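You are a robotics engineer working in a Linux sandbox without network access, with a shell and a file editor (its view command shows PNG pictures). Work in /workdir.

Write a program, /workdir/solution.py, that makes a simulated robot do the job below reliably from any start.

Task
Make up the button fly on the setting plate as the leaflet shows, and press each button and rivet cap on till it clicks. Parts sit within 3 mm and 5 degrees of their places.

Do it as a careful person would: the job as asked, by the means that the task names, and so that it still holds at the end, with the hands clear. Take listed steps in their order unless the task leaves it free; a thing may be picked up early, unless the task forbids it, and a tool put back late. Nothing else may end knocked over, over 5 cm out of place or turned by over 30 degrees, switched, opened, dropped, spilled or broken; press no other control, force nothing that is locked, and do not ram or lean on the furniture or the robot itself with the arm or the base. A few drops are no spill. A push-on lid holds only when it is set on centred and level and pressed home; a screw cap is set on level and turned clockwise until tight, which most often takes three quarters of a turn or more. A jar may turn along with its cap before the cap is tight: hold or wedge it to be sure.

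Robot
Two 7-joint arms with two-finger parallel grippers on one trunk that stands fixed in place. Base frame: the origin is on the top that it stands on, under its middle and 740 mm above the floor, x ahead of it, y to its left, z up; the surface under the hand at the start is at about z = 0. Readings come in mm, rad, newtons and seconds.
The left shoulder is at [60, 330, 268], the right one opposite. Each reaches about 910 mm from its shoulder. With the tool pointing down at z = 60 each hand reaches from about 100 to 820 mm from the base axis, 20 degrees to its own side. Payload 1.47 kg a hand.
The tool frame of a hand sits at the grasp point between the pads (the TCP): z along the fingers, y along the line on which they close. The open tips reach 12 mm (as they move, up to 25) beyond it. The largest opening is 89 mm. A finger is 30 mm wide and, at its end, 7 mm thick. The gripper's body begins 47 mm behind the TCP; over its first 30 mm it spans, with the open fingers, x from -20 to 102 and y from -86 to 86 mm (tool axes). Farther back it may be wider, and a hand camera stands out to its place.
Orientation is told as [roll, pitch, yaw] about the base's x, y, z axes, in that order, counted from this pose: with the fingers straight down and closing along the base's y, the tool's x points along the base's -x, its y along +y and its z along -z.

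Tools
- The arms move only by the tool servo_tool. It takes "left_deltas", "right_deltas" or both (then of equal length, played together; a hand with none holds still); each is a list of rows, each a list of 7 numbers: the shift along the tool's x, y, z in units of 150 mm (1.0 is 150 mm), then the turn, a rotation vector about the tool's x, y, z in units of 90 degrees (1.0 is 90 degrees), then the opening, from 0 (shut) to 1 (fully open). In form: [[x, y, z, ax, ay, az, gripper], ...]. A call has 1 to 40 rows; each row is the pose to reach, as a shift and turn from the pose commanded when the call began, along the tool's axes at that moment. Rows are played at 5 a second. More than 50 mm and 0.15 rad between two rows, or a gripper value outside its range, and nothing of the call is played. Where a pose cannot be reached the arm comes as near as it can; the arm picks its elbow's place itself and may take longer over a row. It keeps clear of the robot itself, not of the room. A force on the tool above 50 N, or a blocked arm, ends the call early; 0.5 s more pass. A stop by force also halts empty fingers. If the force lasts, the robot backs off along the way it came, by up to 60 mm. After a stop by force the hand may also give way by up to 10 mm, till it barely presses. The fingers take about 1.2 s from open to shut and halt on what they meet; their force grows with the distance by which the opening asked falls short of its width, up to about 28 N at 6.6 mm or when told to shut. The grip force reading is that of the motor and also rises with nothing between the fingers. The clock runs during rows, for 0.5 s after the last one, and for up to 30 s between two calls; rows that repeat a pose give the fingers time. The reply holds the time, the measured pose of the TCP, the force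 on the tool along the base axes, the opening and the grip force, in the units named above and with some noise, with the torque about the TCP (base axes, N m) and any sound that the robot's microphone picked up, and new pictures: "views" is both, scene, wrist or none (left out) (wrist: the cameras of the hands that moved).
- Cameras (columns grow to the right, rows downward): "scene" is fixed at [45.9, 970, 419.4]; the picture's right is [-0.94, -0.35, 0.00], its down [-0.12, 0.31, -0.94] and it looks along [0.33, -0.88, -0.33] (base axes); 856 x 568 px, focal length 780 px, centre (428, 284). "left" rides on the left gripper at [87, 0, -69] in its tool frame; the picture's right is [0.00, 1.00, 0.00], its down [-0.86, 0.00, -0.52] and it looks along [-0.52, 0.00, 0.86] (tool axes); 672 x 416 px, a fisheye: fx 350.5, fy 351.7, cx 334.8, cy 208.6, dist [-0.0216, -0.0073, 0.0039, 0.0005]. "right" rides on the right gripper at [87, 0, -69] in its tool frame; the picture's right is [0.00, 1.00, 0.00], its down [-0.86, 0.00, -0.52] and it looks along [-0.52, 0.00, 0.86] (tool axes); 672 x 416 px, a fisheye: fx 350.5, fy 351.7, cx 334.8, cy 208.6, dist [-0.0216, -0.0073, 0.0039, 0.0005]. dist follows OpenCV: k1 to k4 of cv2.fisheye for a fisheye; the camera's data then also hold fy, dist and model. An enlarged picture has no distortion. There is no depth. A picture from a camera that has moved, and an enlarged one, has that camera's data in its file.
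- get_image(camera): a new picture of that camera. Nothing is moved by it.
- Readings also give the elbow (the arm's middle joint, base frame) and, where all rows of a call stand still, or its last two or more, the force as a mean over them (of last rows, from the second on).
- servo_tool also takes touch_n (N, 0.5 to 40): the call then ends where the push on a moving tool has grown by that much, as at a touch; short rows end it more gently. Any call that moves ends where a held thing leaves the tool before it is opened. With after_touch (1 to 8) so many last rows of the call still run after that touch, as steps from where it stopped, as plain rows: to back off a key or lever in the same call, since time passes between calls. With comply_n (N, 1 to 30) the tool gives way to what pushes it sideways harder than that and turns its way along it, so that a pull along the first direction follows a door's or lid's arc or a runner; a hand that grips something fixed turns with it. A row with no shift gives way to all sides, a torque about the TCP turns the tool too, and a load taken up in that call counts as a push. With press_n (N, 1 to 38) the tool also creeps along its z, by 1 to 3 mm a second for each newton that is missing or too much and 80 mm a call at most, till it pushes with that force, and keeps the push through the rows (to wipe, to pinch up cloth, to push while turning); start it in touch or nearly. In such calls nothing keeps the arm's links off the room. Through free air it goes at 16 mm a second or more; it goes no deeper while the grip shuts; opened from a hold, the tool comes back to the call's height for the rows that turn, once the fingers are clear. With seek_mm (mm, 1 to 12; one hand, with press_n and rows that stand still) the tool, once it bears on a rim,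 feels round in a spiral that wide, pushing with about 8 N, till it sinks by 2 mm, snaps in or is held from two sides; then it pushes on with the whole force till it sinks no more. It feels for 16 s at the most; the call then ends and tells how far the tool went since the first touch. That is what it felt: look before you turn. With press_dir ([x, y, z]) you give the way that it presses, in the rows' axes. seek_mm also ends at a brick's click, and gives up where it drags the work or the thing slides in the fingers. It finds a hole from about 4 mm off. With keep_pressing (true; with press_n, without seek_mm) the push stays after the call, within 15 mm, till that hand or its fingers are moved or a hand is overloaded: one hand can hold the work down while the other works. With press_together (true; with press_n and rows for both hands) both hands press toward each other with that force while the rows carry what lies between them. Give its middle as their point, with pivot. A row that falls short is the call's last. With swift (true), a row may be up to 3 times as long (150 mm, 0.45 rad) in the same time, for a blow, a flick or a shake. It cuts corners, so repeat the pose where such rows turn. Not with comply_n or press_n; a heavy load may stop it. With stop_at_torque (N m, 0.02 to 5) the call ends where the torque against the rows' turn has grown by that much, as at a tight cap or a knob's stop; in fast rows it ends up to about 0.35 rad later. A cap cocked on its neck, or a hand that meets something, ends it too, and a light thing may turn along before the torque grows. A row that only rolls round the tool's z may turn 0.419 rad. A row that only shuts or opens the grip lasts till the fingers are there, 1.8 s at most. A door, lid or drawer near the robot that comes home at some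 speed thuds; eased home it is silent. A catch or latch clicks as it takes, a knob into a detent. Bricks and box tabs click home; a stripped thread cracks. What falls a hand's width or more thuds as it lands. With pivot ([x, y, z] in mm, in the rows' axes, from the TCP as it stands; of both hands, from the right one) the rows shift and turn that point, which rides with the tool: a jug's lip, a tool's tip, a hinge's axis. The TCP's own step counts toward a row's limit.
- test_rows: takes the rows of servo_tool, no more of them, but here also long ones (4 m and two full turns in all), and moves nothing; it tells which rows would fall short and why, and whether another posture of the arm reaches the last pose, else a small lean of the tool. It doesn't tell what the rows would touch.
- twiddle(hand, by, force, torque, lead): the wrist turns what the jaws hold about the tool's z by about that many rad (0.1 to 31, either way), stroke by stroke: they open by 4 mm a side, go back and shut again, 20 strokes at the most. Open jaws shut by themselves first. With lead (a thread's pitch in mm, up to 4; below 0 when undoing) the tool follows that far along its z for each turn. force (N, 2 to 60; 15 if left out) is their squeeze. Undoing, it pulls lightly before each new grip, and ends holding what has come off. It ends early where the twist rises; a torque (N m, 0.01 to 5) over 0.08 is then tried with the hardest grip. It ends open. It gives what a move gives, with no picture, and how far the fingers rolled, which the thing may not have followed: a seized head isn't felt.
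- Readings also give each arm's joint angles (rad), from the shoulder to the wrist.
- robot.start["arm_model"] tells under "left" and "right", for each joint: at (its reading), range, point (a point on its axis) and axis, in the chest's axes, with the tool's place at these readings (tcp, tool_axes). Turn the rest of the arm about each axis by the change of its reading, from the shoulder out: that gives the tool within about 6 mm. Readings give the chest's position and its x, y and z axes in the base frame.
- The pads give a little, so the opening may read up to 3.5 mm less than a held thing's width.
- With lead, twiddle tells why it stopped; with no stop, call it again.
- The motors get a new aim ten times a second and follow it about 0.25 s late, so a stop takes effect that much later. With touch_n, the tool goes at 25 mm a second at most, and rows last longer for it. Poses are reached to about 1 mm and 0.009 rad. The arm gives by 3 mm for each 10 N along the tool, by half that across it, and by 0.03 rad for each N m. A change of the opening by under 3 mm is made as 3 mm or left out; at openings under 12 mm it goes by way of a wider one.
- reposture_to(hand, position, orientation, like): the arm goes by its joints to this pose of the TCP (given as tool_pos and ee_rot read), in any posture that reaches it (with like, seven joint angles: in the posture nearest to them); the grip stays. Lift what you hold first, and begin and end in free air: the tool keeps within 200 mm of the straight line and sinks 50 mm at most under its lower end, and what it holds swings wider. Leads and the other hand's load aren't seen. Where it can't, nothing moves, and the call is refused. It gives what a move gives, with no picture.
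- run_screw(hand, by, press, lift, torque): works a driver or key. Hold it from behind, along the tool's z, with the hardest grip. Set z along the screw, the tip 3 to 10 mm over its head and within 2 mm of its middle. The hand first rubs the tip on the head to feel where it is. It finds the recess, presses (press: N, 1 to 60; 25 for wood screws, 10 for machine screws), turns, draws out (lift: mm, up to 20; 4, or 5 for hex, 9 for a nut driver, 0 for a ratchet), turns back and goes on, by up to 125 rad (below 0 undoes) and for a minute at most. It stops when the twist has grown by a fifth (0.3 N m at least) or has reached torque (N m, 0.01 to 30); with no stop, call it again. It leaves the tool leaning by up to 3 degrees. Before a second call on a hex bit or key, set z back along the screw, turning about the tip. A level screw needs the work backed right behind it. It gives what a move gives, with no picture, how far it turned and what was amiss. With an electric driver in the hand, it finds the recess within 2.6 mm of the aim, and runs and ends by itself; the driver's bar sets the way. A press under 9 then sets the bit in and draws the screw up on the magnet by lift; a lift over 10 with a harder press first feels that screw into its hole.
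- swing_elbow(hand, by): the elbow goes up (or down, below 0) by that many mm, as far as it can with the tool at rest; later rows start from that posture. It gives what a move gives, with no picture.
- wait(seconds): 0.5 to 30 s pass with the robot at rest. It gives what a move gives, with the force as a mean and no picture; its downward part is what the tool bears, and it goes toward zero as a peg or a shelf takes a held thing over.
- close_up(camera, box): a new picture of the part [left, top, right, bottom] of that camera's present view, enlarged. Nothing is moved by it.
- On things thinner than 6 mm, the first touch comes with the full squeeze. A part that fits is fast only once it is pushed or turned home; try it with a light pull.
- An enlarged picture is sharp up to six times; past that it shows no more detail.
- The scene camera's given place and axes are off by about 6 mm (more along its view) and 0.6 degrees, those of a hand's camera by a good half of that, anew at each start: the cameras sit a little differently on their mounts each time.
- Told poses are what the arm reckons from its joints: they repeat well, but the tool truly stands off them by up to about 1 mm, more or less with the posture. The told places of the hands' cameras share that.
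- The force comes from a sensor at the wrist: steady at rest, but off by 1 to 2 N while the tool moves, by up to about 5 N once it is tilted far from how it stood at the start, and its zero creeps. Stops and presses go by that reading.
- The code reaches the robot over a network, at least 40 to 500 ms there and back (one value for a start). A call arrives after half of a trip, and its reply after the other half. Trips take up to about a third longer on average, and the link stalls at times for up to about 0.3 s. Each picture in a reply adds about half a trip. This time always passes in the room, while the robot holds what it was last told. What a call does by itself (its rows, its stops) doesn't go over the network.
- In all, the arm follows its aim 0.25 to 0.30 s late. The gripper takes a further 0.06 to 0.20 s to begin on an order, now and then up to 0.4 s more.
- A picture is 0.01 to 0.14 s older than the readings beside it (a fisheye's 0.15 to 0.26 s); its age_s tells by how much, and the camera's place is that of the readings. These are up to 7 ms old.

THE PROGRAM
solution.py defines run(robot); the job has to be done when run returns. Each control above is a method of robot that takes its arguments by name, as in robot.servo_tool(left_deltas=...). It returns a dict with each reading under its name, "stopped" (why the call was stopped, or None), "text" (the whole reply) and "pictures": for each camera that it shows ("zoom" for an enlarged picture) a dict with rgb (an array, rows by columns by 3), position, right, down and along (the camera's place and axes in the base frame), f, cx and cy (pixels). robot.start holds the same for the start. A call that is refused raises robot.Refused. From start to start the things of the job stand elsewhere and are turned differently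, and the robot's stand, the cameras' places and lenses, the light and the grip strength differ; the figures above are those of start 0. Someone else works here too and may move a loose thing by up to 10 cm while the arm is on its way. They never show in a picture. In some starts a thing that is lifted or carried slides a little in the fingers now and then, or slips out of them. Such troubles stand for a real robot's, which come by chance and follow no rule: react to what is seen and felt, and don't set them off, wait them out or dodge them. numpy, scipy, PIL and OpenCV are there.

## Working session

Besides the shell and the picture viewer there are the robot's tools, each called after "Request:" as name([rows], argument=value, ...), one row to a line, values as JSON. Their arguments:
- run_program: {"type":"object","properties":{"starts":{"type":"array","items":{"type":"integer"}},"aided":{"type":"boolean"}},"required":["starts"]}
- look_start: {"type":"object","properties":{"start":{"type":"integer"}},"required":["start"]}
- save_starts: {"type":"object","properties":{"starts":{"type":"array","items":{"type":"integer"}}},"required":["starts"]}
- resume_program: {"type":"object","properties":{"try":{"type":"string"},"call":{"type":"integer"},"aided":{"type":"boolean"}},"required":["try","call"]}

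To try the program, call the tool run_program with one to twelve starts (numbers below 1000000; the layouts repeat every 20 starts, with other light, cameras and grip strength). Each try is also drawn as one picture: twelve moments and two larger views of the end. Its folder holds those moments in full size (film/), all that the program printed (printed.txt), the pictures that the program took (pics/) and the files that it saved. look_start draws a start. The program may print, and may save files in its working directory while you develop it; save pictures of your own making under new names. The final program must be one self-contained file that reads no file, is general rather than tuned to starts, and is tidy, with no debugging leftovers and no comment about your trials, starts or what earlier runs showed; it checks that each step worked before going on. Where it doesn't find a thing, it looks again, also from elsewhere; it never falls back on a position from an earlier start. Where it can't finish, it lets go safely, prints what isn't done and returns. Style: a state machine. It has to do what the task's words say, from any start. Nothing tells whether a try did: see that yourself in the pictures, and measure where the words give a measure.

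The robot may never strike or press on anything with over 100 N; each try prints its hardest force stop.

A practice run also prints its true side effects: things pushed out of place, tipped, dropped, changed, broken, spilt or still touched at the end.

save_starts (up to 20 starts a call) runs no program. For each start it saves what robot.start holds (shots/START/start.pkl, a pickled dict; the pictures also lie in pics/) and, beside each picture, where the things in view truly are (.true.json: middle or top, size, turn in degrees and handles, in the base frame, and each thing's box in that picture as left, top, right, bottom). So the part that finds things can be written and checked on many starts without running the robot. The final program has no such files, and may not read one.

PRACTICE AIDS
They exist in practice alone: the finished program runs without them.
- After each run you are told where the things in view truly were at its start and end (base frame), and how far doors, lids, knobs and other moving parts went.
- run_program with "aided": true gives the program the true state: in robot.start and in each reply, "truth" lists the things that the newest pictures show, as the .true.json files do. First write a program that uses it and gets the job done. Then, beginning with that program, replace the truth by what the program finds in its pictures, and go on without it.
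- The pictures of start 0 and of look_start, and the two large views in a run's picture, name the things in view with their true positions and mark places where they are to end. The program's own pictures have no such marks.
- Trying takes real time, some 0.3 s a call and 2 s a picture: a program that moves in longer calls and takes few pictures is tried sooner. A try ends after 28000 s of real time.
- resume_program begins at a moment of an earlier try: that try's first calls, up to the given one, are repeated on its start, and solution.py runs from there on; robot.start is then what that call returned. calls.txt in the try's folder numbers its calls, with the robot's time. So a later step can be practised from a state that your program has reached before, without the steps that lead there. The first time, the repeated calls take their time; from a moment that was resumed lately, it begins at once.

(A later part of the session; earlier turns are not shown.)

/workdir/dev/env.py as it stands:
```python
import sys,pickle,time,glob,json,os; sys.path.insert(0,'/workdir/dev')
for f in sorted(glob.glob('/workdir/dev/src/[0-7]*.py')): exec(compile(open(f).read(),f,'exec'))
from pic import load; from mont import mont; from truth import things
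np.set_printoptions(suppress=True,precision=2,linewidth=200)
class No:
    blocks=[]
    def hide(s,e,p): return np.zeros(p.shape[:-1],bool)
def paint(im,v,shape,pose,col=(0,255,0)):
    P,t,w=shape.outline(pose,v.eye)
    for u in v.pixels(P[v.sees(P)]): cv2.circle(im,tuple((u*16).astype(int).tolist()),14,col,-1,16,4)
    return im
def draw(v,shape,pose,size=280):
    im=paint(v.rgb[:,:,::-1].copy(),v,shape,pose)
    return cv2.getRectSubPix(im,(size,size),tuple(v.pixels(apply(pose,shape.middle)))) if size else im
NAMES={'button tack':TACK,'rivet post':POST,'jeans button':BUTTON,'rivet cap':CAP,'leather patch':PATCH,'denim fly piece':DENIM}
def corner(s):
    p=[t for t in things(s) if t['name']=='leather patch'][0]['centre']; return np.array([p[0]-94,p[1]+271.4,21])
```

```bash
cd /workdir/dev; cat src/50_plan.py
```

```text
# --------------------------------------------------------------------------------------------
# Planning moves and grips
# --------------------------------------------------------------------------------------------

CLUTTER_TOP = 38.0  # nothing that lies on the table is higher
FOREARM_MARGIN, HAND_MARGIN = 19.0, 27.0  # the robot refuses to bring them nearer to itself
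HOVER = 50.0  # the height of the fingertips, or of what they hold, between jobs
REGRIP_COST = 15.0  # of a grip after which the part has to be set down and taken again
# Where a view cannot be had as asked: so many times as far off, and so much more aslant.
VIEW_CHANGES = [(1, 0), (1, 0), (1.35, 0), (1, 0.25), (1.35, 0.25), (1.8, 0), (1, 0.5), (1.8, 0.4)]
PARKED = {"left": (0.85, 0.1, -1.22, 1.5, 0.0, 1.65), "right": (1.25, 0.1, -1.22, 1.5, 0.0, 1.65)}
SET_DOWNS = DOWN @ turn("y", np.radians(np.arange(-23, 68, 5)))  # above 0 the camera is on top


def opening_for(width):
    return max(width + 8, 14) if width < 25 else width + 13


def release_costs(shape, in_hand, width):
    """For each of the SET_DOWNS: how far a small part held like this is from standing."""
    tips = [(side * FINGER_HALF, 0, finger_reach(width)) for side in (-1, 1)]
    tilts = tilt_of(SET_DOWNS @ in_hand)
    falls = np.maximum(0, lowest(SET_DOWNS @ in_hand, shape.cloud) - lowest(SET_DOWNS, tips))
    return (12 * (tilts > shape.steady) + 12 * tilts + 40 * np.maximum(0, tilts - np.pi / 2)
            + 0.6 * falls + 4 * np.maximum(0, falls - 5))


def holds_of_turned(shape, direct):
    """Ways to hold a small part: square on to fit it, or else to stand it up somewhere."""
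    if direct:
        asides = (9, 10.5) if shape in PINS else (0, 3, -3, 6, -6, 9, -9, 11, -11)
        choices = itertools.product(shape.bands[:1], [0.0], asides, [shape.bite, shape.bite - 1])
    else:
        asides = (0, 4, -4, 7, -7, 9, -9, 10.5, -10.5, 11.5, -11.5, 12.5, -12.5)
        choices = itertools.product(shape.bands, spread(np.pi, 5 * DEGREE), asides, (2.3, 3, 4, 5.5))
    for (height, width), pitch, aside, bite in choices:
        tool = (shift(height * UP) @ DOWN @ turn("y", pitch)
                @ shift((-aside, 0, bite - finger_reach(width))))
        cloud = apply(inverse(tool), shape.cloud)
        x, y, z = cloud.T
        if ((abs(x) < FINGER_HALF + 0.7) & (abs(y) > width / 2 + 0.2) & (z < 26)).any():
            continue  # a wider part of it would come between the pads
        if direct:
            cost = 0.15 * abs(aside - asides[0]) + 3 * (shape.bite - bite)
        else:
            cost = (REGRIP_COST + release_costs(shape, inverse(tool), width).min() + abs(pitch)
                    + 0.5 * max(0, abs(aside) - 9) + 2 * max(0, 3 - bite))
        yield tool, width, cost


def holds_of_flat(shape):
    """Ways to hold the denim or the patch by two opposite edges."""
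    if shape is DENIM:
        spans = [(0, 42, y, abs(y + 57) / 20) for y in (-57, -45, -76, -120)]
    else:
        spans = [(0, 68, y, abs(y) / 4) for y in (0, 7, -7, 14, -14, 20, -20)]
        spans += [(np.pi / 2, 34, y, 3 + abs(y) / 4) for y in (0, 12, -12)]
    for (yaw, width, along_it, cost), way, past in itertools.product(spans, (-1, 1), (1.2, 0.2, -0.6)):
        tool = (turn("z", yaw) @ shift((0, along_it, finger_reach(width) - shape.thickness - past))
                @ turn("z", way * np.pi / 2) @ DOWN)
        yield tool, width, cost + 3 * (1.2 - past)


@functools.lru_cache(maxsize=None)
def holds_of(shape, direct):
    """Tool poses in the part's frame, with their widths and costs."""
    holds = holds_of_turned(shape, direct) if shape in SMALL else holds_of_flat(shape)
    return [np.array(column) for column in zip(*holds)]


class Grip:
    """A way to take a part; it is direct if the part can be fitted without setting it down."""

    def __init__(self, arm, part, pose, hover, width, cost):
        self.arm, self.part, self.pose, self.hover = arm, part, pose, hover
        self.width, self.cost, self.direct = width, cost, False


class Obstacles(Solids):
    """All that an arm must not touch, and of that what belongs to the robot's own body."""

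    def __init__(self, things, body):
        super().__init__(dict.fromkeys(things + body))
        self.body = Solids(body)


class Planner:
    """Chooses poses that an arm reaches with room to spare, and takes it there.

    One arm works at a time; the other waits in its parked posture.
    """

    def __init__(self, bench, arms):
        self.bench, self.arms = bench, arms
        self.tried = []  # grips made so far; one that failed is not chosen again at once
        self.shunned = {arm: [] for arm in arms}  # postures to which no way was found
        self.trails = {arm: [] for arm in arms}  # postures passed so far

    def other(self, arm):
        return next(other for other in self.arms if other is not arm)

    @staticmethod
    def parking(arm):
        return np.append(PARKED[arm.side], np.clip(arm.joints[6], -2.6, 2.6))

    def obstacles(self, arm, without=None, as_it_stands=False):
        """What this arm must keep clear of, with the other arm parked or as it stands."""
        other = self.other(arm)
        joints = other.joints if as_it_stands or other.parked else self.parking(other)
        hand = Block(other.chain.forward(joints[None])[0][0], (-40, -86, -150), (105, 86, 25), 30)
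        return Obstacles(self.bench.blocks(without),
                         self.bench.stand + other.chain.blocks(joints) + [hand])

    @staticmethod
    def room(arm, joints, solids, opening):
        """The tool's poses in these postures, and the room to spare round the hand and the links:
        from anything, and from the robot's own body."""
        tools, links = arm.chain.balls(joints)
        centres, radii = hand_balls(opening)
        moving = np.hstack([links[:, Chain.ELBOW:], apply(tools, centres)])
        sizes = np.append(Chain.RADII[Chain.ELBOW:], radii)
        numbers = Chain.ELBOW + np.arange(len(sizes))
        upper_arm = (length(moving[:, :, None] - links[:, None, :Chain.ELBOW])
                     - Chain.RADII[:Chain.ELBOW]).min(axis=2)
        body = solids.body.distance(moving)
        body = np.where(numbers < Chain.WRIST, body - FOREARM_MARGIN,
                        np.minimum(body, upper_arm) - HAND_MARGIN) - sizes
        things = solids.distance(moving) - np.where(numbers < len(Chain.RADII), 10, 2) - sizes
        return tools, np.minimum(things, body).min(axis=1), body.min(axis=1)

    def reach(self, arm, poses, solids, opening):
        """Postures for these poses, and the effort of each: infinite where there is none."""
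        joints, solved = arm.chain.solve(poses)
        _, room, from_body = self.room(arm, joints, solids, opening)
        swing, elbow, wrist = joints[:, 0], joints[:, 3], abs(joints[:, 5])
        strains = [swing - 1.6, elbow - 2.8, 1.1 - elbow, 0.2 - wrist, (12 - from_body) / 20]
        effort = 0.5 * abs(joints - arm.joints).max(axis=1) + 8 * np.maximum(0, strains).sum(axis=0)
        for posture in self.shunned[arm]:
            effort += 10 * (abs(joints - posture).max(axis=1) < 0.4)
        return joints, np.where(solved & (room > 0), effort, np.inf)

    def route(self, arm, end):
        """Postures to pass through on the way to this one."""
        solids = self.obstacles(arm, as_it_stands=True)
        tips = np.vstack([finger_points(arm.width, arm.width)[::6], arm.load])

        def spare(joints):
            tools, room, _ = self.room(arm, joints, solids, arm.width)
            points = apply(tools, tips)
            gaps = np.minimum(solids.distance(points) - 6, points[..., 2] - CLUTTER_TOP - 4)
            return tools[:, :3, 3], np.minimum(room, gaps.min(axis=1))

        ends = np.array([arm.joints, end])
        vias = self._vias(arm, ends)
        stops = np.vstack([ends, vias[spare(vias)[1] > 0]])
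        places, room = spare(stops)
        allowed = min(0, *(room[:2] - 1))
        costs = abs(stops[:, None] - stops).max(axis=2) + 0.5 + places[:, 2] / 200

        @functools.lru_cache(maxsize=None)
        def is_clear(first, second):
            count = 3 + int(abs(stops[first] - stops[second]).max() / 0.05)
            passed, gaps = spare(np.linspace(stops[first], stops[second], count))
            stray = length(passed - np.linspace(passed[0], passed[-1], count)).max()
            sink = min(passed[0, 2], passed[-1, 2]) - passed[:, 2].min()
            return gaps.min() >= allowed and stray < 160 and sink < 35

        while True:
            before = dijkstra(costs, indices=0, return_predecessors=True)[1]
            if before[1] < 0:
                raise NoWay(f"no free way for the {arm.side} arm")
            path = [1]
            while path[0]:
                path.insert(0, before[path[0]])
            blocked = next((leg for leg in zip(path, path[1:]) if not is_clear(*leg)), None)
            if not blocked:
                return stops[path[1:-1]]
            costs[blocked] = np.inf

    def _vias(self, arm, ends):
        """Postures that may help between these two: higher, drawn in, upright, or used lately."""
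        ends = np.vstack([ends, ends.mean(axis=0)])
        tools = arm.chain.forward(ends)[0]
        tools[2, 2, 3] = tools[:2, 2, 3].mean()
        inward = unit((arm.chain.shoulder - tools[:, :3, 3]) * (1, 1, 0))
        joints, solved = arm.chain.solve(np.vstack(
            [shift(rise * UP + pull * inward) @ tools
             for rise in (12, 50, 120, 220) for pull in (0, 130, -90)]))
        upright = [(swing, 0, 0, 2.0, 0, 1.14, roll) for swing in (0.3, 0.9) for roll in ends[:, 6]]
        return np.vstack([joints[solved], *upright, *self.trails[arm][-4:]])

    def _go(self, arm, goal, joints):
        vias = self.route(arm, joints)
        self.trails[arm] += [arm.joints, *vias]
        for via in vias:
            arm.swing(arm.chain.forward(via[None])[0][0], via)
        arm.swing(goal, joints)

    def park(self, arm):
        if not arm.parked:
            joints = self.parking(arm)
            self._go(arm, arm.chain.forward(joints[None])[0][0], joints)
            arm.parked = True

    def travel(self, arm, goal):
        self.park(self.other(arm))
        joints = arm.chain.solve(goal[None])[0][0]
        try:
            self._go(arm, goal, joints)
        except NoWay:
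            self.shunned[arm].append(joints)
            raise

    def look_at(self, point, distance, slant, penalty=None, arms=None):
        """Bring a camera to see a point from this far and this slant; gives the arm that does.

        penalty(eyes, joints) adds a cost to each viewpoint.
        """
        viewpoints = (self._viewpoint(point, distance * farther, slant + lower, penalty, arms)
                      for farther, lower in VIEW_CHANGES)
        for arm, pose in itertools.islice(filter(None, viewpoints), 4):
            with contextlib.suppress(NoWay):
                self.travel(arm, pose)
                arm.rest()
                return arm
        raise NoWay("no camera can be brought to see that place")

    def _viewpoint(self, point, distance, slant, penalty, arms):
        """The arm and the tool's pose for such a view, or None."""
        yaws, sights = (a.ravel() for a in np.meshgrid(full_turn(24), np.radians((7, 15, 24))))
        rays = distance * np.stack([-np.sin(sights), 0 * sights, np.cos(sights)], axis=1)
        best, least = None, np.inf
        for arm in arms or self.arms:
            poses = (shift(point) @ turn("z", yaws) @ DOWN @ turn("y", sights - slant)
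                     @ shift(-arm.mount[:3, 3] - rays))
            solids = self.obstacles(arm)
            joints, costs = self.reach(arm, poses, solids, arm.width)
            eyes, tips = (poses @ arm.mount)[:, :3, 3], apply(poses, finger_points(0, arm.width))
            costs += abs(sights - slant) + 3 * (sights.max() - sights) + 5 * arm.parked
            costs += 3 * self.bench.supports().hide(eyes, point)
            costs += penalty(eyes, joints) if penalty else 0
            cramped = np.minimum(solids.distance(tips) - 12, tips[..., 2] - HOVER).min(axis=1) < 0
            costs[cramped | Solids(self.bench.stand).hide(eyes, point)] = np.inf
            if costs.min() < least:
                best, least = (arm, poses[costs.argmin()]), costs.min()
        return best

    def grip(self, arm, part, direct):
        """The best way for this arm to take the part, or None."""
        holds, widths, costs = holds_of(part.shape, direct)
        frames = part.pose[None]
        if part.shape in SMALL:
            upright = tilt_of(part.pose) < 0.01
            frame = turn("z", yaw_of(self.bench.mat.pose)) if upright else along(part.pose[:3, 2])
            spins = full_turn(24 if upright and not direct else 72)
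            frames = shift(part.pose[:3, 3]) @ frame @ turn("z", spins)
        poses = (frames[:, None] @ holds).reshape(-1, 4, 4)
        lean, roll = tilt_of(poses @ DOWN), abs(poses[:, 2, 1])
        costs = np.tile(costs, len(frames)) + 2 * lean + 8 * roll
        keep = (lean < (25 if direct else 50) * DEGREE) & (roll < 0.35)
        if not keep.any():
            return None
        poses, widths, costs = poses[keep], np.tile(widths, len(frames))[keep], costs[keep]
        for old in self.tried:
            _, apart_y, apart_z, apart = length((poses - old)[:, :3].transpose(2, 0, 1))
            costs += (apart < 20) * (3 * (apart_y < 0.45) + 4 * (apart_z < 0.12))
        backs = np.maximum(25, (HOVER - lowest(poses, finger_points(17, 17)[::6])) / -poses[:, 2, 2])
        if part.shape not in SMALL:
            backs += 45
        hovers = poses @ shift(np.outer(-backs, UP))

        solids = self.obstacles(arm, part)
        _, samples, like = np.unique(np.rint(100 * poses[:, :3, :3].reshape(-1, 9)).astype(int),
                                     axis=0, return_index=True, return_inverse=True)
        efforts = sum(self.reach(arm, stops[samples], solids, opening_for(widths.max()))[1]
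                      for stops in (poses, hovers)) / 2
        eyes = (hovers[samples] @ arm.mount)[:, :3, 3]
        efforts += 1.5 * self.bench.supports(part).hide(
            eyes[:, None], apply(part.pose, part.shape.cloud)).mean(axis=1) ** 0.5
        costs += efforts[like.ravel()]

        nearby, best = solids.near(part.middle, part.shape.radius + 45), None
        for width in np.unique(widths):
            fingers = finger_points(width, opening_for(width))
            fingers = np.vstack([fingers, fingers[::3] - 14 * UP])
            order = np.flatnonzero((widths == width) & np.isfinite(costs))
            order = order[np.argsort(costs[order])]
            for chunk in np.split(order, np.arange(200, len(order), 200)):
                if not len(chunk) or (best and best.cost < costs[chunk[0]]):
                    break
                gaps = nearby.distance(apply(poses[chunk], fingers)).min(axis=1)
                totals = np.where(gaps > 0.4, costs[chunk] + np.maximum(0, 2.2 - gaps) ** 2, np.inf)
                if totals.min() < (best.cost if best else np.inf):
                    k = chunk[totals.argmin()]
                    best = Grip(arm, part, poses[k], hovers[k], width, totals.min())
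        return best

    def lowering(self, arm, poses, cloud, opening, costs=0.0):
        """Of these poses, the best to come straight down to, as (cost, pose, pose above it)."""
        low = lowest(poses, np.vstack([cloud, finger_points(opening, opening)]))
        hovers = shift(np.outer(np.maximum(HOVER - low, 20), UP)) @ poses
        solids = self.obstacles(arm)
        costs = costs + sum(self.reach(arm, stops, solids, opening)[1] for stops in (poses, hovers)) / 2
        return costs.min(), poses[costs.argmin()], hovers[costs.argmin()]

    def fitting(self, arm, shape, seat, in_hand, width):
        """How this arm can put the part that it holds like this in its seat."""
        spins = full_turn(36 if shape in SMALL else 2 if shape is PATCH else 1)
        poses = seat @ turn("z", spins) @ inverse(in_hand)
        beside = [block for part in self.bench.loose + self.bench.fitted for block in part.blocks()
                  if part.shape in SMALL and length((part.pose - seat)[:2, 3]) > 8]
        fingers = apply(poses, finger_points(width, opening_for(width)))
        costs = 4 * np.maximum(0, 3 - Solids(self.bench.fixed + beside).distance(fingers).min(axis=1))
        if shape in (BUTTON, CAP):  # the arm gives way outward under load: let a pad take that
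            costs += 2 * abs(poses[:, :3, 0] @ unit((seat[:3, 3] - arm.chain.shoulder) * (1, 1, 0)))
        return self.lowering(arm, poses, apply(in_hand, shape.cloud), width, costs)

    def setting_down(self, arm, shape, in_hand):
        """How this arm can put down what it holds: a small part as upright as can be."""
        if shape not in SMALL:
            return self.fitting(arm, shape, self.bench.homes[shape], in_hand, arm.width)
        spots = apply(self.bench.mat.pose, grid(spread(120, 20), spread(300, 20)).reshape(-1, 3))
        spots[:, 2] = self.bench.level_at(spots)
        even = (self.bench.level_at(spots[:, None] + 28 * circle(8)) == spots[:, 2:]).all(axis=1)
        things = [block for part in self.bench.loose + self.bench.fitted for block in part.blocks()]
        things += Part(DENIM, self.bench.plate.pose).blocks() + self.bench.rests
        space = Solids(things).distance(spots)
        ranges = np.array([length((spots - other.chain.shoulder)[:, :2]) for other in self.arms])
        costs = (np.maximum(0, abs(ranges - 480) - 130).sum(axis=0) / 20
                 + np.maximum(0, 55 - space) / 6 + 99 * (~even | (space < 22)))
        chosen = []
        for k in np.argsort(costs):
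            if costs[k] < 99 and all(length(spots[k] - spots[other]) > 50 for other in chosen):
                chosen.append(k)
        releases = release_costs(shape, in_hand, arm.width)
        spot, yaw, lean = (a.ravel() for a in
                           np.meshgrid(chosen[:8], full_turn(24), np.argsort(releases)[:5]))
        poses = turn("z", yaw) @ SET_DOWNS[lean] @ shift(-apply(in_hand, shape.middle))
        cloud = apply(in_hand, shape.cloud)
        low = lowest(poses, np.vstack([cloud, finger_points(arm.width, arm.width)]))
        poses = shift(spots[spot] - np.outer(low, UP)) @ poses
        return self.lowering(arm, poses, cloud, arm.width + 12, costs[spot] + releases[lean])
```

```bash
cd /workdir/dev; cat src/60_find.py; cat src/90_debug.py
```

```text
# --------------------------------------------------------------------------------------------
# Finding things
# --------------------------------------------------------------------------------------------

LEVEL = (30, 30, 0.02, 1e-4, 1e-4, 0.2)  # slack of a thing known to lie level at its height
SLIDING = (3, 3, 0.02, 1e-4, 1e-4, 1e-4)
FREE = (5, 5, 5, 0.3, 0.3, 0.3)
# How clearly a part must show: where it is expected, near there, and at first sight.
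FAINT, FAIR, PLAIN = 0.42, 0.62, 0.68


class Finder:
    """Looks for the things on the table and keeps the bench up to date."""

    def __init__(self, bench, planner):
        self.bench, self.planner = bench, planner
        self.searches = 0

    def look(self, arm, points=None, margin=0.0, without=None):
        return arm.view(arm.shot(points, margin), self.bench.supports(without).blocks)

    def find_plate(self, arm, shot):
        """Find the plate and the mat under it in a picture from high up."""
        view = arm.view(shot, self.bench.fixed)
        below = view.eye + view.camera[:3, 2] * (PLATE_TOP - view.eye[2]) / view.camera[2, 2] / 2
        below[2] = PLATE_TOP
        plate = fit(PLATE, guess_holed(PLATE, below, 300, view), [view], LEVEL, 2)
        pose = plate.pose @ shift(PLATE.middle - PLATE.thickness * UP)
        for axis in np.eye(3)[[0, 1, 0]]:
            pose = clearest(MAT, pose @ shift(np.outer(spread(90, 1), axis)), view)
        mat = fit(MAT, pose, [view], LEVEL, 1.5)
        if min(plate.share, mat.share) < 0.35:
            return False
        self.bench.plate = self.bench.plate or Part(PLATE, plate.pose)
        self.bench.mat = Part(MAT, mat.pose)
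        return True

    def find_leaflet(self):
        """Find the leaflet's stand, which leans back behind the mat."""
        edge = self.bench.mat.pose @ shift((MAT.high[0], 0, 2 - MAT.thickness))
        slope = turn("y", -LEAFLET_SLOPE)
        sideways = shift(grid([0], spread(120, 1))[0])
        forward = shift(grid(spread(10, 1), 0)) @ turn("z", spread(5, 0.5) * DEGREE)
        for slant in (28, 36, 20):
            view = self.look(self.planner.look_at(apply(edge, (30, 0, 0)), 500, slant * DEGREE,
                                                  lambda eyes, _: eyes[:, 0] / 2))
            matches = []
            for pose in edge @ shift(grid((25, 45, 65, 85), 0)[:, 0]):
                for moves in (sideways, forward.reshape(-1, 4, 4)) * 2:
                    pose = clearest(LEAFLET, pose @ moves @ slope, view) @ inverse(slope)
                matches.append(fit(LEAFLET, pose @ slope, [view], LEVEL, 1.5))
            if stoutest(matches).share > FAINT:
                self.bench.leaflet = Part(LEAFLET, stoutest(matches).pose)
                return
        raise Setback("the leaflet is not to be seen")

    def _sight_fingertips(self, arm):
        """The camera's ray to the end of the shut fingers; it is zero if they don't show well."""
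        view = View(arm.shot(apply(arm.pose @ TIP_FACE, FINGERTIPS.middle), 26)[0], arm.told_mount,
                    Solids([]))
        poses = TIP_FACE @ shift(grid(spread(18, 0.5), spread(14, 0.5)).reshape(-1, 3))
        match = fit(FINGERTIPS, clearest(FINGERTIPS, poses, view), [view],
                    (9, 9, 9, 0.01, 0.01, 0.01), 1.5)
        return unit(apply(inverse(view.camera), match.pose[:3, 3])) * (match.share > FAIR)

    def calibrate(self, arm, sets_frame):
        """Find how the camera sits on the hand: from the fingertips, which hover over the plate,
        and from views of the plate's rings all round."""
        plate, sightings, tip_ray = self.bench.plate, [], self._sight_fingertips(arm)
        rings = apply(plate.pose, PLATE.holes)
        middle = (rings.min(axis=0) + rings.max(axis=0)) / 2
        rolls = np.linspace(2.3, -2.3, 5) * np.sign(arm.joints[6])
        for roll, distance, aside in zip(rolls, (220, 330, 220, 330, 220), (0, -110, 0, 90, 0)):
            self.planner.look_at(middle + aside * plate.pose[:3, 1], distance, 15 * DEGREE, arms=[arm],
                                 penalty=lambda _, joints: 3 * abs(joints[:, 6] - roll))
            shot = arm.shot(rings, 22)
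            view = arm.view(shot, [])
            match = fit(PLATE, guess_holed(PLATE, middle, 120, view), [view], FREE, 1.5)
            if match.share > 0.6:
                seen = view.sees(apply(match.pose, PLATE.holes))
                rays = apply(inverse(view.camera) @ match.pose, PLATE.holes[seen])
                sightings.append((shift(arm.bias) @ shot[1], PLATE.holes[seen], unit(rays)))
        if len(sightings) < 4:
            raise Setback(f"the {arm.side} camera does not make out the plate's rings")

        def poses(errors):
            return (nudged(arm.told_mount, errors[:3], errors[3:6] / 200, arm.told_mount[:3, 3]),
                    nudged(plate.pose, np.append(errors[6:8], 0), UP * errors[8] / 200, middle))

        def misses(errors):
            mount, pose = poses(errors)
            return np.concatenate(
                [np.cross(apply(inverse(tool @ mount) @ pose, holes), rays).ravel()
                 for tool, holes, rays in sightings]
                + [3 * np.cross(apply(inverse(mount), TIP_FACE[:3, 3]), tip_ray), errors[:6] / 30])

        solution = least_squares(misses, np.zeros(9), loss="soft_l1", f_scale=0.3)
        arm.mount, pose = poses(solution.x)
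        if sets_frame:
            plate.pose = pose
        else:
            arm.correct(-np.append(solution.x[6:8], 0))

    def _merit(self, match):
        """A small part's evidence, with a premium for standing upright on something."""
        supports = self.bench.supports()
        sunk = max(0, -supports.distance(apply(match.pose, match.shape.cloud)).min() - 1.5)
        level = self.bench.level_at(match.pose[:3, 3] + 1.5 * circle(4))
        standing = tilt_of(match.pose) < 6 * DEGREE and abs(match.pose[2, 3] - level).min() < 2
        return match.evidence + 5 * standing - 3 * sunk

    def identify(self, point, views, metal, axis=UP):
        """The small part that best explains what shows at this point of the last view, where one
        with this axis is expected. The match's share is how clearly it shows."""
        self._trim_mat(point, views[-1])
        sight = (views[-1].eye - point) / (views[-1].eye - point)[2]
        levels = np.unique(self.bench.level_at(point + grid(spread(24, 8), spread(24, 8))))
        places = [(point + sight * (level + 5 - point[2]), level) for level in levels]
        places = [(place, level) for place, level in places
                  if level in self.bench.level_at(place + 6 * circle(8))] or places
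        best = max((fit(shape, pose, views, (3, 3, 0.5, 0.2, 0.2, 0.2), 0.6, slips=slips)
                    for shape in SMALL if shape.metal == metal for place, level in places
                    for axes in ([UP, axis], directions(250))
                    for pose, slips in guess_turned(shape, axes, place, views, level)),
                   key=self._merit)
        best = self._rested(best, views[-1])
        best.share = clarity(best.shape, best.pose, views[-1])
        rings = apply(self.bench.plate.pose, PLATE.holes)
        if best.shape in PINS and length(rings - best.pose[:3, 3]).min() < 10:
            best.share = clarity(SHAFTS[best.shape], best.pose, views[-1])  # a recess mimics a head
        return best

    def _rested(self, match, view):
        """Slide a part along the line of sight till it rests on the surface under it."""
        shape, pose, tilt = match.shape, match.pose, tilt_of(match.pose)
        cloud, middle = apply(pose, shape.cloud), apply(pose, shape.middle)
        foot = cloud[cloud[:, 2].argmin()]
        if min(tilt, np.pi - tilt) < 5 * DEGREE:
            foot, pose = middle, shift(middle) @ along(UP * np.sign(1 - tilt)) @ shift(-shape.middle)
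        rises = self.bench.level_at(foot + 2 * circle(4)) - lowest(pose, shape.cloud)
        rise, sight = rises[abs(rises).argmin()], view.eye - middle
        if abs(rise) > 3:
            return match
        return fit(shape, shift(sight * rise / sight[2]) @ pose, [view], SLIDING, 0.4)

    def identify_flat(self, shape, point, view):
        """The pose of the denim or the patch that best explains what shows round this point."""
        sight = (view.eye - point) / (view.eye - point)[2]
        ticks = spread(shape.radius / 2, 6)
        places = [point + sight * (level + shape.thickness - point[2]) for level in
                  {REST_TOPS[shape], *self.bench.level_at(point + grid(ticks, ticks)).ravel()}]
        level = stoutest(fit(shape, guess_holed(shape, place, shape.radius + 15, view), [view], LEVEL, 3)
                         for place in places)
        aslant = fit(shape, level.pose, [view], FREE, 3)
        return aslant if aslant.share > level.share + 0.15 else level

    def refit(self, part, view, least=FAINT):
        """Bring the part's pose up to date with a new view. Tells whether it shows there."""
        sights = [unit(old.eye - part.middle) @ unit(view.eye - part.middle) for old in part.views]
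        views = [part.views[np.argmin(sights)], view] if part.views else [view]
        if part.shape in SMALL:
            match = self.identify(part.middle, views, part.shape.metal, part.pose[:3, 2])
            if length(match.middle - part.middle) > 4:  # if it was moved, the older view is void
                least, fresh = FAIR, self.identify(match.middle, [view], part.shape.metal)
                if fresh.evidence > match.evidence + 5:
                    match, views, least = fresh, [view], PLAIN
        else:
            match = self.identify_flat(part.shape, part.middle, view)
        if match.share > least:
            part.shape, part.pose, part.views = match.shape, match.pose, views
        return match.share > least

    def _trim_mat(self, point, view):
        """Where the mat's edge is close by, take its place from the same view as the part's."""
        mat = self.bench.mat
        beyond = (abs(apply(inverse(mat.pose), point)) - MAT.high)[:2]
        for k in np.flatnonzero((abs(beyond) < 28) & (beyond.max() < 28)):
            poses = mat.pose @ shift(np.outer(spread(6, 1.5), np.eye(3)[k]))
            match = fit_among(MAT, poses, view, 1e-4 + np.eye(6)[k], 0.7, mat.pose[:3, :3])
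            mat.pose = match.pose if match.share > 0.38 else mat.pose

    def look_anew(self, part, views):
        """A view of a part from a side other than in these views."""
        point, radius = part.middle, part.shape.radius

        def penalty(eyes, _):
            return sum(12 * np.maximum(0, 0.55 - length(unit(eyes - point) - unit(view.eye - point)))
                       for view in views)

        arm = self.planner.look_at(point, 180 + radius, 27 * DEGREE, penalty)
        return self.look(arm, point, radius + 14, without=part)

    def study(self, part, least=FAINT):
        """Look at a part from another side. Tells whether it shows there."""
        return self.refit(part, self.look_anew(part, part.views[-1:]), least)

    def recess_in(self, view, seat):
        """A pin's seat as this view shows it by the plate's rings, or None if they don't show."""
        offsets = np.vstack([np.zeros(3), 1.2 * circle(6), 2.3 * circle(12)])
        match = fit_among(PLATE, shift(offsets) @ self.bench.plate.pose, view, SLIDING, 0.5)
        return match.pose @ seat.place if match.share > 0.5 else None

    @staticmethod
    def held_in(view, arm, shape, in_hand):
        """How a part sits between the pads, along which it may have slid; a flat one may sag."""
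        sag, capture = (0.01, 0.5) if shape in SMALL else (0.2, 1.5)
        match = fit_among(shape, arm.pose @ shift(grid(spread(5, 1), 0)[:, 0]) @ in_hand, view,
                          (1, 0.3, 0.05, 0.01, sag, 0.02), capture, arm.pose[:3, :3])
        return inverse(arm.pose) @ match.pose if match.share > FAINT else in_hand

    def is_seated(self, view, seat):
        """Whether a part shows in its seat, or None if the seat is covered up.
        A pin must not stand cocked on the recess's rim."""
        shape = seat.shape
        if shape not in PINS:
            pose = self.bench.plate.pose @ seat.place
            match = fit(shape, pose, [view], (3, 3, 2, 0.03, 0.03, 0.03), 1.5)
            misses = length(apply(match.pose, shape.holes) - apply(pose, shape.holes))
            return bool(match.share > 0.45 and misses.max() < 3)
        pose, cock = self.recess_in(view, seat), np.arcsin(RECESS / 2 / shape.radius)
        if pose is None:
            return None
        cocked = pose @ turn("z", full_turn(8)) @ shift((1.3, 0, RECESS / 2)) @ turn("y", -cock)
        seated, *rivals = (fit(SHAFTS[shape], guess, [view], (0.2, 0.2, *SLIDING[2:]), 0.4)
                           for guess in (pose, *cocked))
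        return bool(seated.share > max(0.4, *(rival.share - 0.03 for rival in rivals))
                    and length((seated.pose - pose)[:3, 3]) < 0.8)

    def inspect(self, arm, seats, part=None):
        """Whether each seat is filled, as this arm sees it or else at a second look."""
        places = [Part(seat.shape, self.bench.plate.pose @ seat.place) for seat in seats]
        views = [self.look(arm, apply(place.pose, place.shape.cloud), 10, part) for place in places]
        return [self.is_seated(view, seat) or self.is_seated(self.look_anew(part or place, [view]), seat)
                for seat, place, view in zip(seats, places, views)]

    def _scan(self, arm, wanted):
        """Add the new parts in a picture to the bench; gives the view and the doubtful parts."""
        bench, wide = self.bench, self.look(arm)
        ticks = spread(wide.eye[2] + 30, 1)
        points = apply(shift(wide.eye * (1, 1, 0)) @ turn("z", yaw_of(bench.mat.pose)),
                       grid(ticks, ticks, 10))
        for shape in (DENIM, PATCH):
            for point in find_swatches(wide, points, shape):
                if shape in wanted():
                    view = self.look(arm, point, shape.radius + 20)
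                    match = self.identify_flat(shape, point, view)
                    if match.share > FAINT and view.sees(apply(match.pose, shape.holes)).mean() > 0.7:
                        bench.add(Part(shape, match.pose, [view]))
        close_ups, doubtful = [], []
        for point in self._new_spots(wide, points):
            if len(doubtful) > 5 or not set(SMALL) & set(wanted()):
                break
            shown = [view for view in close_ups if view.frames(point, 16 / view.grain(point))]
            view = shown[0] if shown else self.look(arm, point, 30)
            close_ups.append(view)
            match = self.identify(point, [view], metal_at(view, point))
            part = Part(match.shape, match.pose, [view])
            if match.share < PLAIN:
                doubtful.append((match.share, part))
            elif part.shape in wanted() and self._is_new(part):
                bench.add(part)
        return wide, doubtful

    def _new_spots(self, view, points):
        """The spots in a view that no known part explains, likeliest first. Those on patterned
        things come last, and count only once a part can have been dropped there."""
        bench, spots = self.bench, []
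        known = [part.middle for part in bench.loose if part.shape in SMALL]
        known += [part.middle for part in bench.fitted if part.shape in (BUTTON, CAP)]
        flats = [part for part in bench.loose + bench.fitted if part.shape not in SMALL]
        patterned = Solids(bench.rests + [block for part in flats + [
            bench.leaflet, Part(DENIM, bench.plate.pose)] for block in part.blocks()])
        for strength, point in find_spots(view, points):
            if not view.frames(point, 12) or length((point - view.eye)[:2]) > view.eye[2]:
                continue
            point = bench.hit(view.eye, point)
            if patterned.distance(point) < 6.5:
                strength *= 0.3 * (self.searches > 1)
            if (strength and view.sees(point) and point[0] > 0
                    and Solids(bench.bounds + bench.stand).distance(point) > 6.5
                    and all(length(np.cross(point - k, unit(view.eye - k))) > 9 for k in known)):
                spots.append((strength, point))
        return [point for _, point in sorted(spots, key=lambda spot: -spot[0])]

    def _is_new(self, part):
        """Whether a small part is none of those that are known."""
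        rivals = self.bench.loose + [old for old in self.bench.fitted if old.shape is part.shape]
        return all(length(part.middle - old.middle) > 8 for old in rivals if old.shape in SMALL)

    def search(self, near, wanted):
        """Look over the table, beginning near a point, till no shape is `wanted()` any more."""
        left_end = apply(self.bench.mat.pose, MAT.corners)[:, 1].max()
        cells = grid(np.arange(50, 600, 20), np.arange(-410, left_end, 20), 12).reshape(-1, 3)
        cells = cells[~self.bench.supports().hide(cells + FAR * UP, cells + 20 * UP)]
        cells[:, 2] = self.bench.level_at(cells) + 5
        untried, target, doubtful = np.ones(len(cells), bool), np.append(near[:2], 25), []
        slant = (6, 20, 12)[self.searches % 3] * DEGREE
        self.searches += 1
        for count in range(1, 15):
            if not wanted() or not untried.any():
                return
            with contextlib.suppress(NoWay):
                wide, more = self._scan(self.planner.look_at(target, 300, slant), wanted)
                unseen = ~wide.sees(cells, 20) | (length((cells - wide.eye)[:, :2]) > 0.8 * wide.eye[2])
                cells, untried, doubtful = cells[unseen], untried[unseen], doubtful + more
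            untried &= length(cells - target) > 70
            if count % 4 == 0 or not untried.any():
                self._settle(doubtful, wanted)
            if untried.any():
                gains = (length(cells[:, None] - cells) < 130).sum(axis=1) * untried
                target = cells[(gains / (150 + length(cells - near)) ** 2).argmax()]

    def _settle(self, doubtful, wanted):
        """Take a closer look at the likeliest of the doubtful parts, and drop them all."""
        doubtful.sort(key=lambda doubt: -doubt[0])
        likeliest = (part for share, part in doubtful if share > FAINT and self._is_new(part)
                     and any(shape.metal == part.shape.metal for shape in SMALL if shape in wanted()))
        for part in itertools.islice(likeliest, 4):
            with contextlib.suppress(NoWay):
                if self.study(part, FAIR) and part.shape in wanted() and self._is_new(part):
                    self.bench.add(part)
        doubtful.clear()




# ---------------- development only ----------------
import pickle, time, traceback
np.set_printoptions(suppress=True, precision=2, linewidth=250)
_S = {'job': None, 'n': 0, 'clock': 0, 't0': time.time()}
def _log(*a):
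    with open('log.txt', 'a') as f: print('%6.1f' % _S['clock'], *a, file=f)
def _plain(x):
    if isinstance(x, View): return ('View', x.n)
    if isinstance(x, (Turned, Flat)): return ('Shape', x.name)
    if isinstance(x, Block): return ('Block', x.to_own, x.half, x.rounding)
    if isinstance(x, Part): return ('Part', x.shape.name, x.pose, [v.n for v in x.views])
    if isinstance(x, Match): return ('Match', x.shape.name, x.pose, x.share, x.evidence)
    if isinstance(x, Seat): return ('Seat', x.shape.name, x.place)
    if isinstance(x, Arm): return ('Arm', {k: v for k, v in vars(x).items() if k not in ('robot', 'chain', 'lens')})
    if isinstance(x, (list, tuple)): return [_plain(y) for y in x]
    if isinstance(x, dict) or callable(x) or np.size(x) > 9999: return None
    return x
def _short(x):
    if isinstance(x, View): return 'v%d' % x.n
    if isinstance(x, (Turned, Flat)): return x.name
    if isinstance(x, Seat): return 'seat'
    if isinstance(x, Arm): return x.side
    if isinstance(x, Grip): return 'grip(%s %s direct=%s w=%s cost=%.1f lean=%.0f inhand=%s)' % (x.arm.side, _short(x.part), x.direct, x.width, x.cost, tilt_of(x.pose @ DOWN) / DEGREE, _short(inverse(x.pose) @ x.part.pose))
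    if isinstance(x, (Part, Match)): return '%s%s/%.0f' % (x.shape.name, apply(x.pose, x.shape.middle), tilt_of(x.pose) / DEGREE) + (' s=%.2f e=%.0f' % (x.share, x.evidence) if isinstance(x, Match) else '')
    if isinstance(x, (list, tuple)): return '[' + ' '.join(_short(y) for y in x) + ']'
    if isinstance(x, np.ndarray) and x.shape == (4, 4): return '%s z%s' % (x[:3, 3], np.array2string(x[:3, 2], precision=3))
    if isinstance(x, dict) or callable(x) or np.size(x) > 99: return '.'
    return str(x)
def _trace(cls, name):
    raw = cls.__dict__[name]; static = isinstance(raw, staticmethod); f = getattr(cls, name)
    def g(*a, **k):
        args = a if static else a[1:]
        b = _S['job'].bench
        rec = [name, _plain(args), {key: _plain(v) for key, v in vars(b).items()}]
        text = _short(args); t = time.time()
        r = f(*a, **k)
        _log('    ', name, text, '->', _short(r), '(%.1fs)' % (time.time() - t))
        with open('events.pkl', 'ab') as o: pickle.dump(rec + [None if isinstance(r, Grip) else _plain(r)], o)
        return r
    setattr(cls, name, staticmethod(g) if static else g)
for _n in ('identify', 'identify_flat', 'recess_in', 'held_in', 'is_seated', 'refit', 'find_plate', 'find_leaflet', '_sight_fingertips', '_scan', '_new_spots'): _trace(Finder, _n)
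_trace(Job, '_best_grip')
_vi = View.__init__
def _view_init(self, picture, camera, screens):
    _vi(self, picture, camera, screens); _S['n'] += 1; self.n = _S['n']
    with open('views.pkl', 'ab') as o: pickle.dump((self.n, {k: v for k, v in picture.items() if k != 'rgb'}, camera, _plain(screens.blocks)), o)
View.__init__ = _view_init
_ac = Arm._call
def _call(self, control, **k):
    try: r = _ac(self, control, **k)
    except Setback as e: _log('        REFUSED', self.side, self.joints, np.array(k.get('like', 0)), np.array(k.get('position', 0)), e); raise
    _S['calls'] = _S.get('calls', 0) + 1
    if 'clock' in r and self.side + '_tool_pos' in r:
        _S['clock'] = r['clock']; s = self.side + '_'
        _log('        #%d' % _S['calls'], control[:6], self.side, np.array(r[s + 'tool_pos']) + self.bias, 'rot', r[s + 'ee_rot'], 'F', r[s + 'contact_force'], 'w', r[s + 'width'], (r['stopped'] or '')[:110],
             *[l for l in r['text'].splitlines() if 'heard' in l], *(['q', np.array(r[s + 'joint angles']), 'dq %.2f' % abs(np.array(k['like']) - r[s + 'joint angles']).max()] if 'like' in k else []))
    return r
Arm._call = _call
_am = Arm.move
def _move(self, *legs, **k):
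    if legs and (k.get('touch') or k.get('trim') == 0): _log('          aim', legs[-1][0][:3, 3], Rotation.from_matrix((legs[-1][0] @ DOWN)[:3, :3]).as_euler('xyz').round(3).tolist())
    return _am(self, *legs, **k)
Arm.move = _move
_ls = least_squares
def least_squares(f, x, **k):
    s = _ls(f, x, **k); _log('     BA', s.x, 'rms %.3f max %.2f n %d' % (np.sqrt((s.fun ** 2).mean() * 1.5), abs(s.fun).max(), len(s.fun))); return s
def _state(name):
    f = getattr(Job, name)
    def g(self):
        _log(name.upper(), 'real %.0f' % (time.time() - _S['t0']))
        try: return f(self)
        except Setback as e: _log('  SETBACK', name, e); raise
        except Exception: _log(traceback.format_exc()); raise
    g.__name__ = name; setattr(Job, name, g)
for _n in [n for n in vars(Job) if not n.startswith('_') and n != 'run']: _state(_n)
def run(robot):
    _S['job'] = job = Job(robot)
    pickle.dump({k: v for k, v in robot.start.items()}, open('start.pkl', 'wb'))
    job.run()
    print('clock %.0f real %.0f views %d' % (_S['clock'], time.time() - _S['t0'], _S['n']))
```

```bash
cd /workdir; ls; ls runs 2>/dev/null | tail -15; cat dev/replay.py | head -60; cat dev/ed.py
```

```text
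__pycache__
dev
pics
runs
shots
solution.py
start0
013_start55
013_start56
013_start60
014_start32
014_start37
014_start42
014_start45
014_start46
014_start47
014_start48
014_start49
014_start50
014_start53
014_start54
014_start60
exec(open('/workdir/dev/env.py').read())
SH={s.name:s for s in (*SMALL,PLATE,DENIM,PATCH,MAT,LEAFLET,FINGERTIPS)}
def loadall(p):
    out=[]
    with open(p,'rb') as f:
        while True:
            try: out.append(pickle.load(f))
            except EOFError: return out
class Run:
    def __init__(s,d):
        s.d=d=glob.glob('/workdir/runs/'+d)[0]; s.start=int(d.split('start')[1].split('_')[0]); s.V={v[0]:v for v in loadall(d+'/views.pkl')}; s.E=loadall(d+'/events.pkl')
        s.pics=[(f[:-5],json.load(open(f))) for f in sorted(glob.glob(d+'/pics/*.json')) if 'true' not in f]
    def file(s,n):
        m=s.V[n][1]; key=lambda j:np.r_[j['position'],j['f'],j['cx'],j['cy'],100*np.array(j['along'])]
        return min(s.pics,key=lambda p:abs(key(p[1])-key(m)).sum())[0]
    @functools.lru_cache(maxsize=6)
    def view(s,n):
        _,m,cam,scr=s.V[n]; d=dict(m); d['rgb']=cv2.imread(s.file(n)+'.png')[:,:,::-1].copy()
        v=View(d,cam,Solids(s.obj(scr))); v.rgb=d['rgb']; v.n=n; v.picture=d; return v
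    def obj(s,x):
        if isinstance(x,list): return [s.obj(y) for y in x]
        if not isinstance(x,tuple): return x
        k=x[0]
        if k=='View': return s.view(x[1])
        if k=='Shape': return SH[x[1]]
        if k=='Block': b=Block.__new__(Block); b.to_own,b.half,b.rounding=x[1:]; return b
        if k=='Part': p=Part(SH[x[1]],x[2]); p.vn=x[3]; return p
        if k=='Match': return Match(SH[x[1]],*x[2:])
        if k=='Seat': q=Seat(SH[x[1]],(0,0),0); q.place=x[2]; return q
        if k=='Arm': a=Arm.__new__(Arm); vars(a).update(x[1]); return a
    def bench(s,e):
        b=Bench(np.array([[60,330,268],[60,-330,268.]])); vars(b).update({k:s.obj(v) for k,v in e[2].items() if k not in('fixed','bounds','stand')}); return b
    def events(s,name): return [e for e in s.E if e[0]==name]
    def truth(s,point):
        t=min([t for t in things(s.start) if t['name'] in NAMES],key=lambda t:length((np.array(t['centre'])-point)[:2]))
        return t,length((np.array(t['centre'])-point)[:2])
def short(m): return 'None' if m is None else '%s%s/%.0f s=%.2f e=%.0f'%(m.shape.name,apply(m.pose,m.shape.middle).round(1),tilt_of(m.pose)/DEGREE,m.share,m.evidence)
def label(im,t,y=14): cv2.putText(im,t,(2,y),0,0.45,(0,0,0),3,16); cv2.putText(im,t,(2,y),0,0.45,(0,255,255),1,16); return im
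def tile(im,t,S=480):
    s=S/max(im.shape); im=cv2.resize(im,None,fx=s,fy=s,interpolation=cv2.INTER_AREA)
    c=np.zeros((S,S,3),np.uint8); c[:im.shape[0],:im.shape[1]]=im[:S,:S]; return label(c,t)
def sub(f,a,b):
    p='/workdir/dev/src/'+f; s=open(p).read(); assert s.count(a)==1,(f,a,s.count(a)); open(p,'w').write(s.replace(a,b))
def between(f,a,b,new):
    "replace from the start of a up to (not including) b"
    p='/workdir/dev/src/'+f; s=open(p).read(); assert s.count(a)==1,(f,a,s.count(a)); i=s.index(a); j=s.index(b,i+1) if b else len(s); open(p,'w').write(s[:i]+new+s[j:])
```

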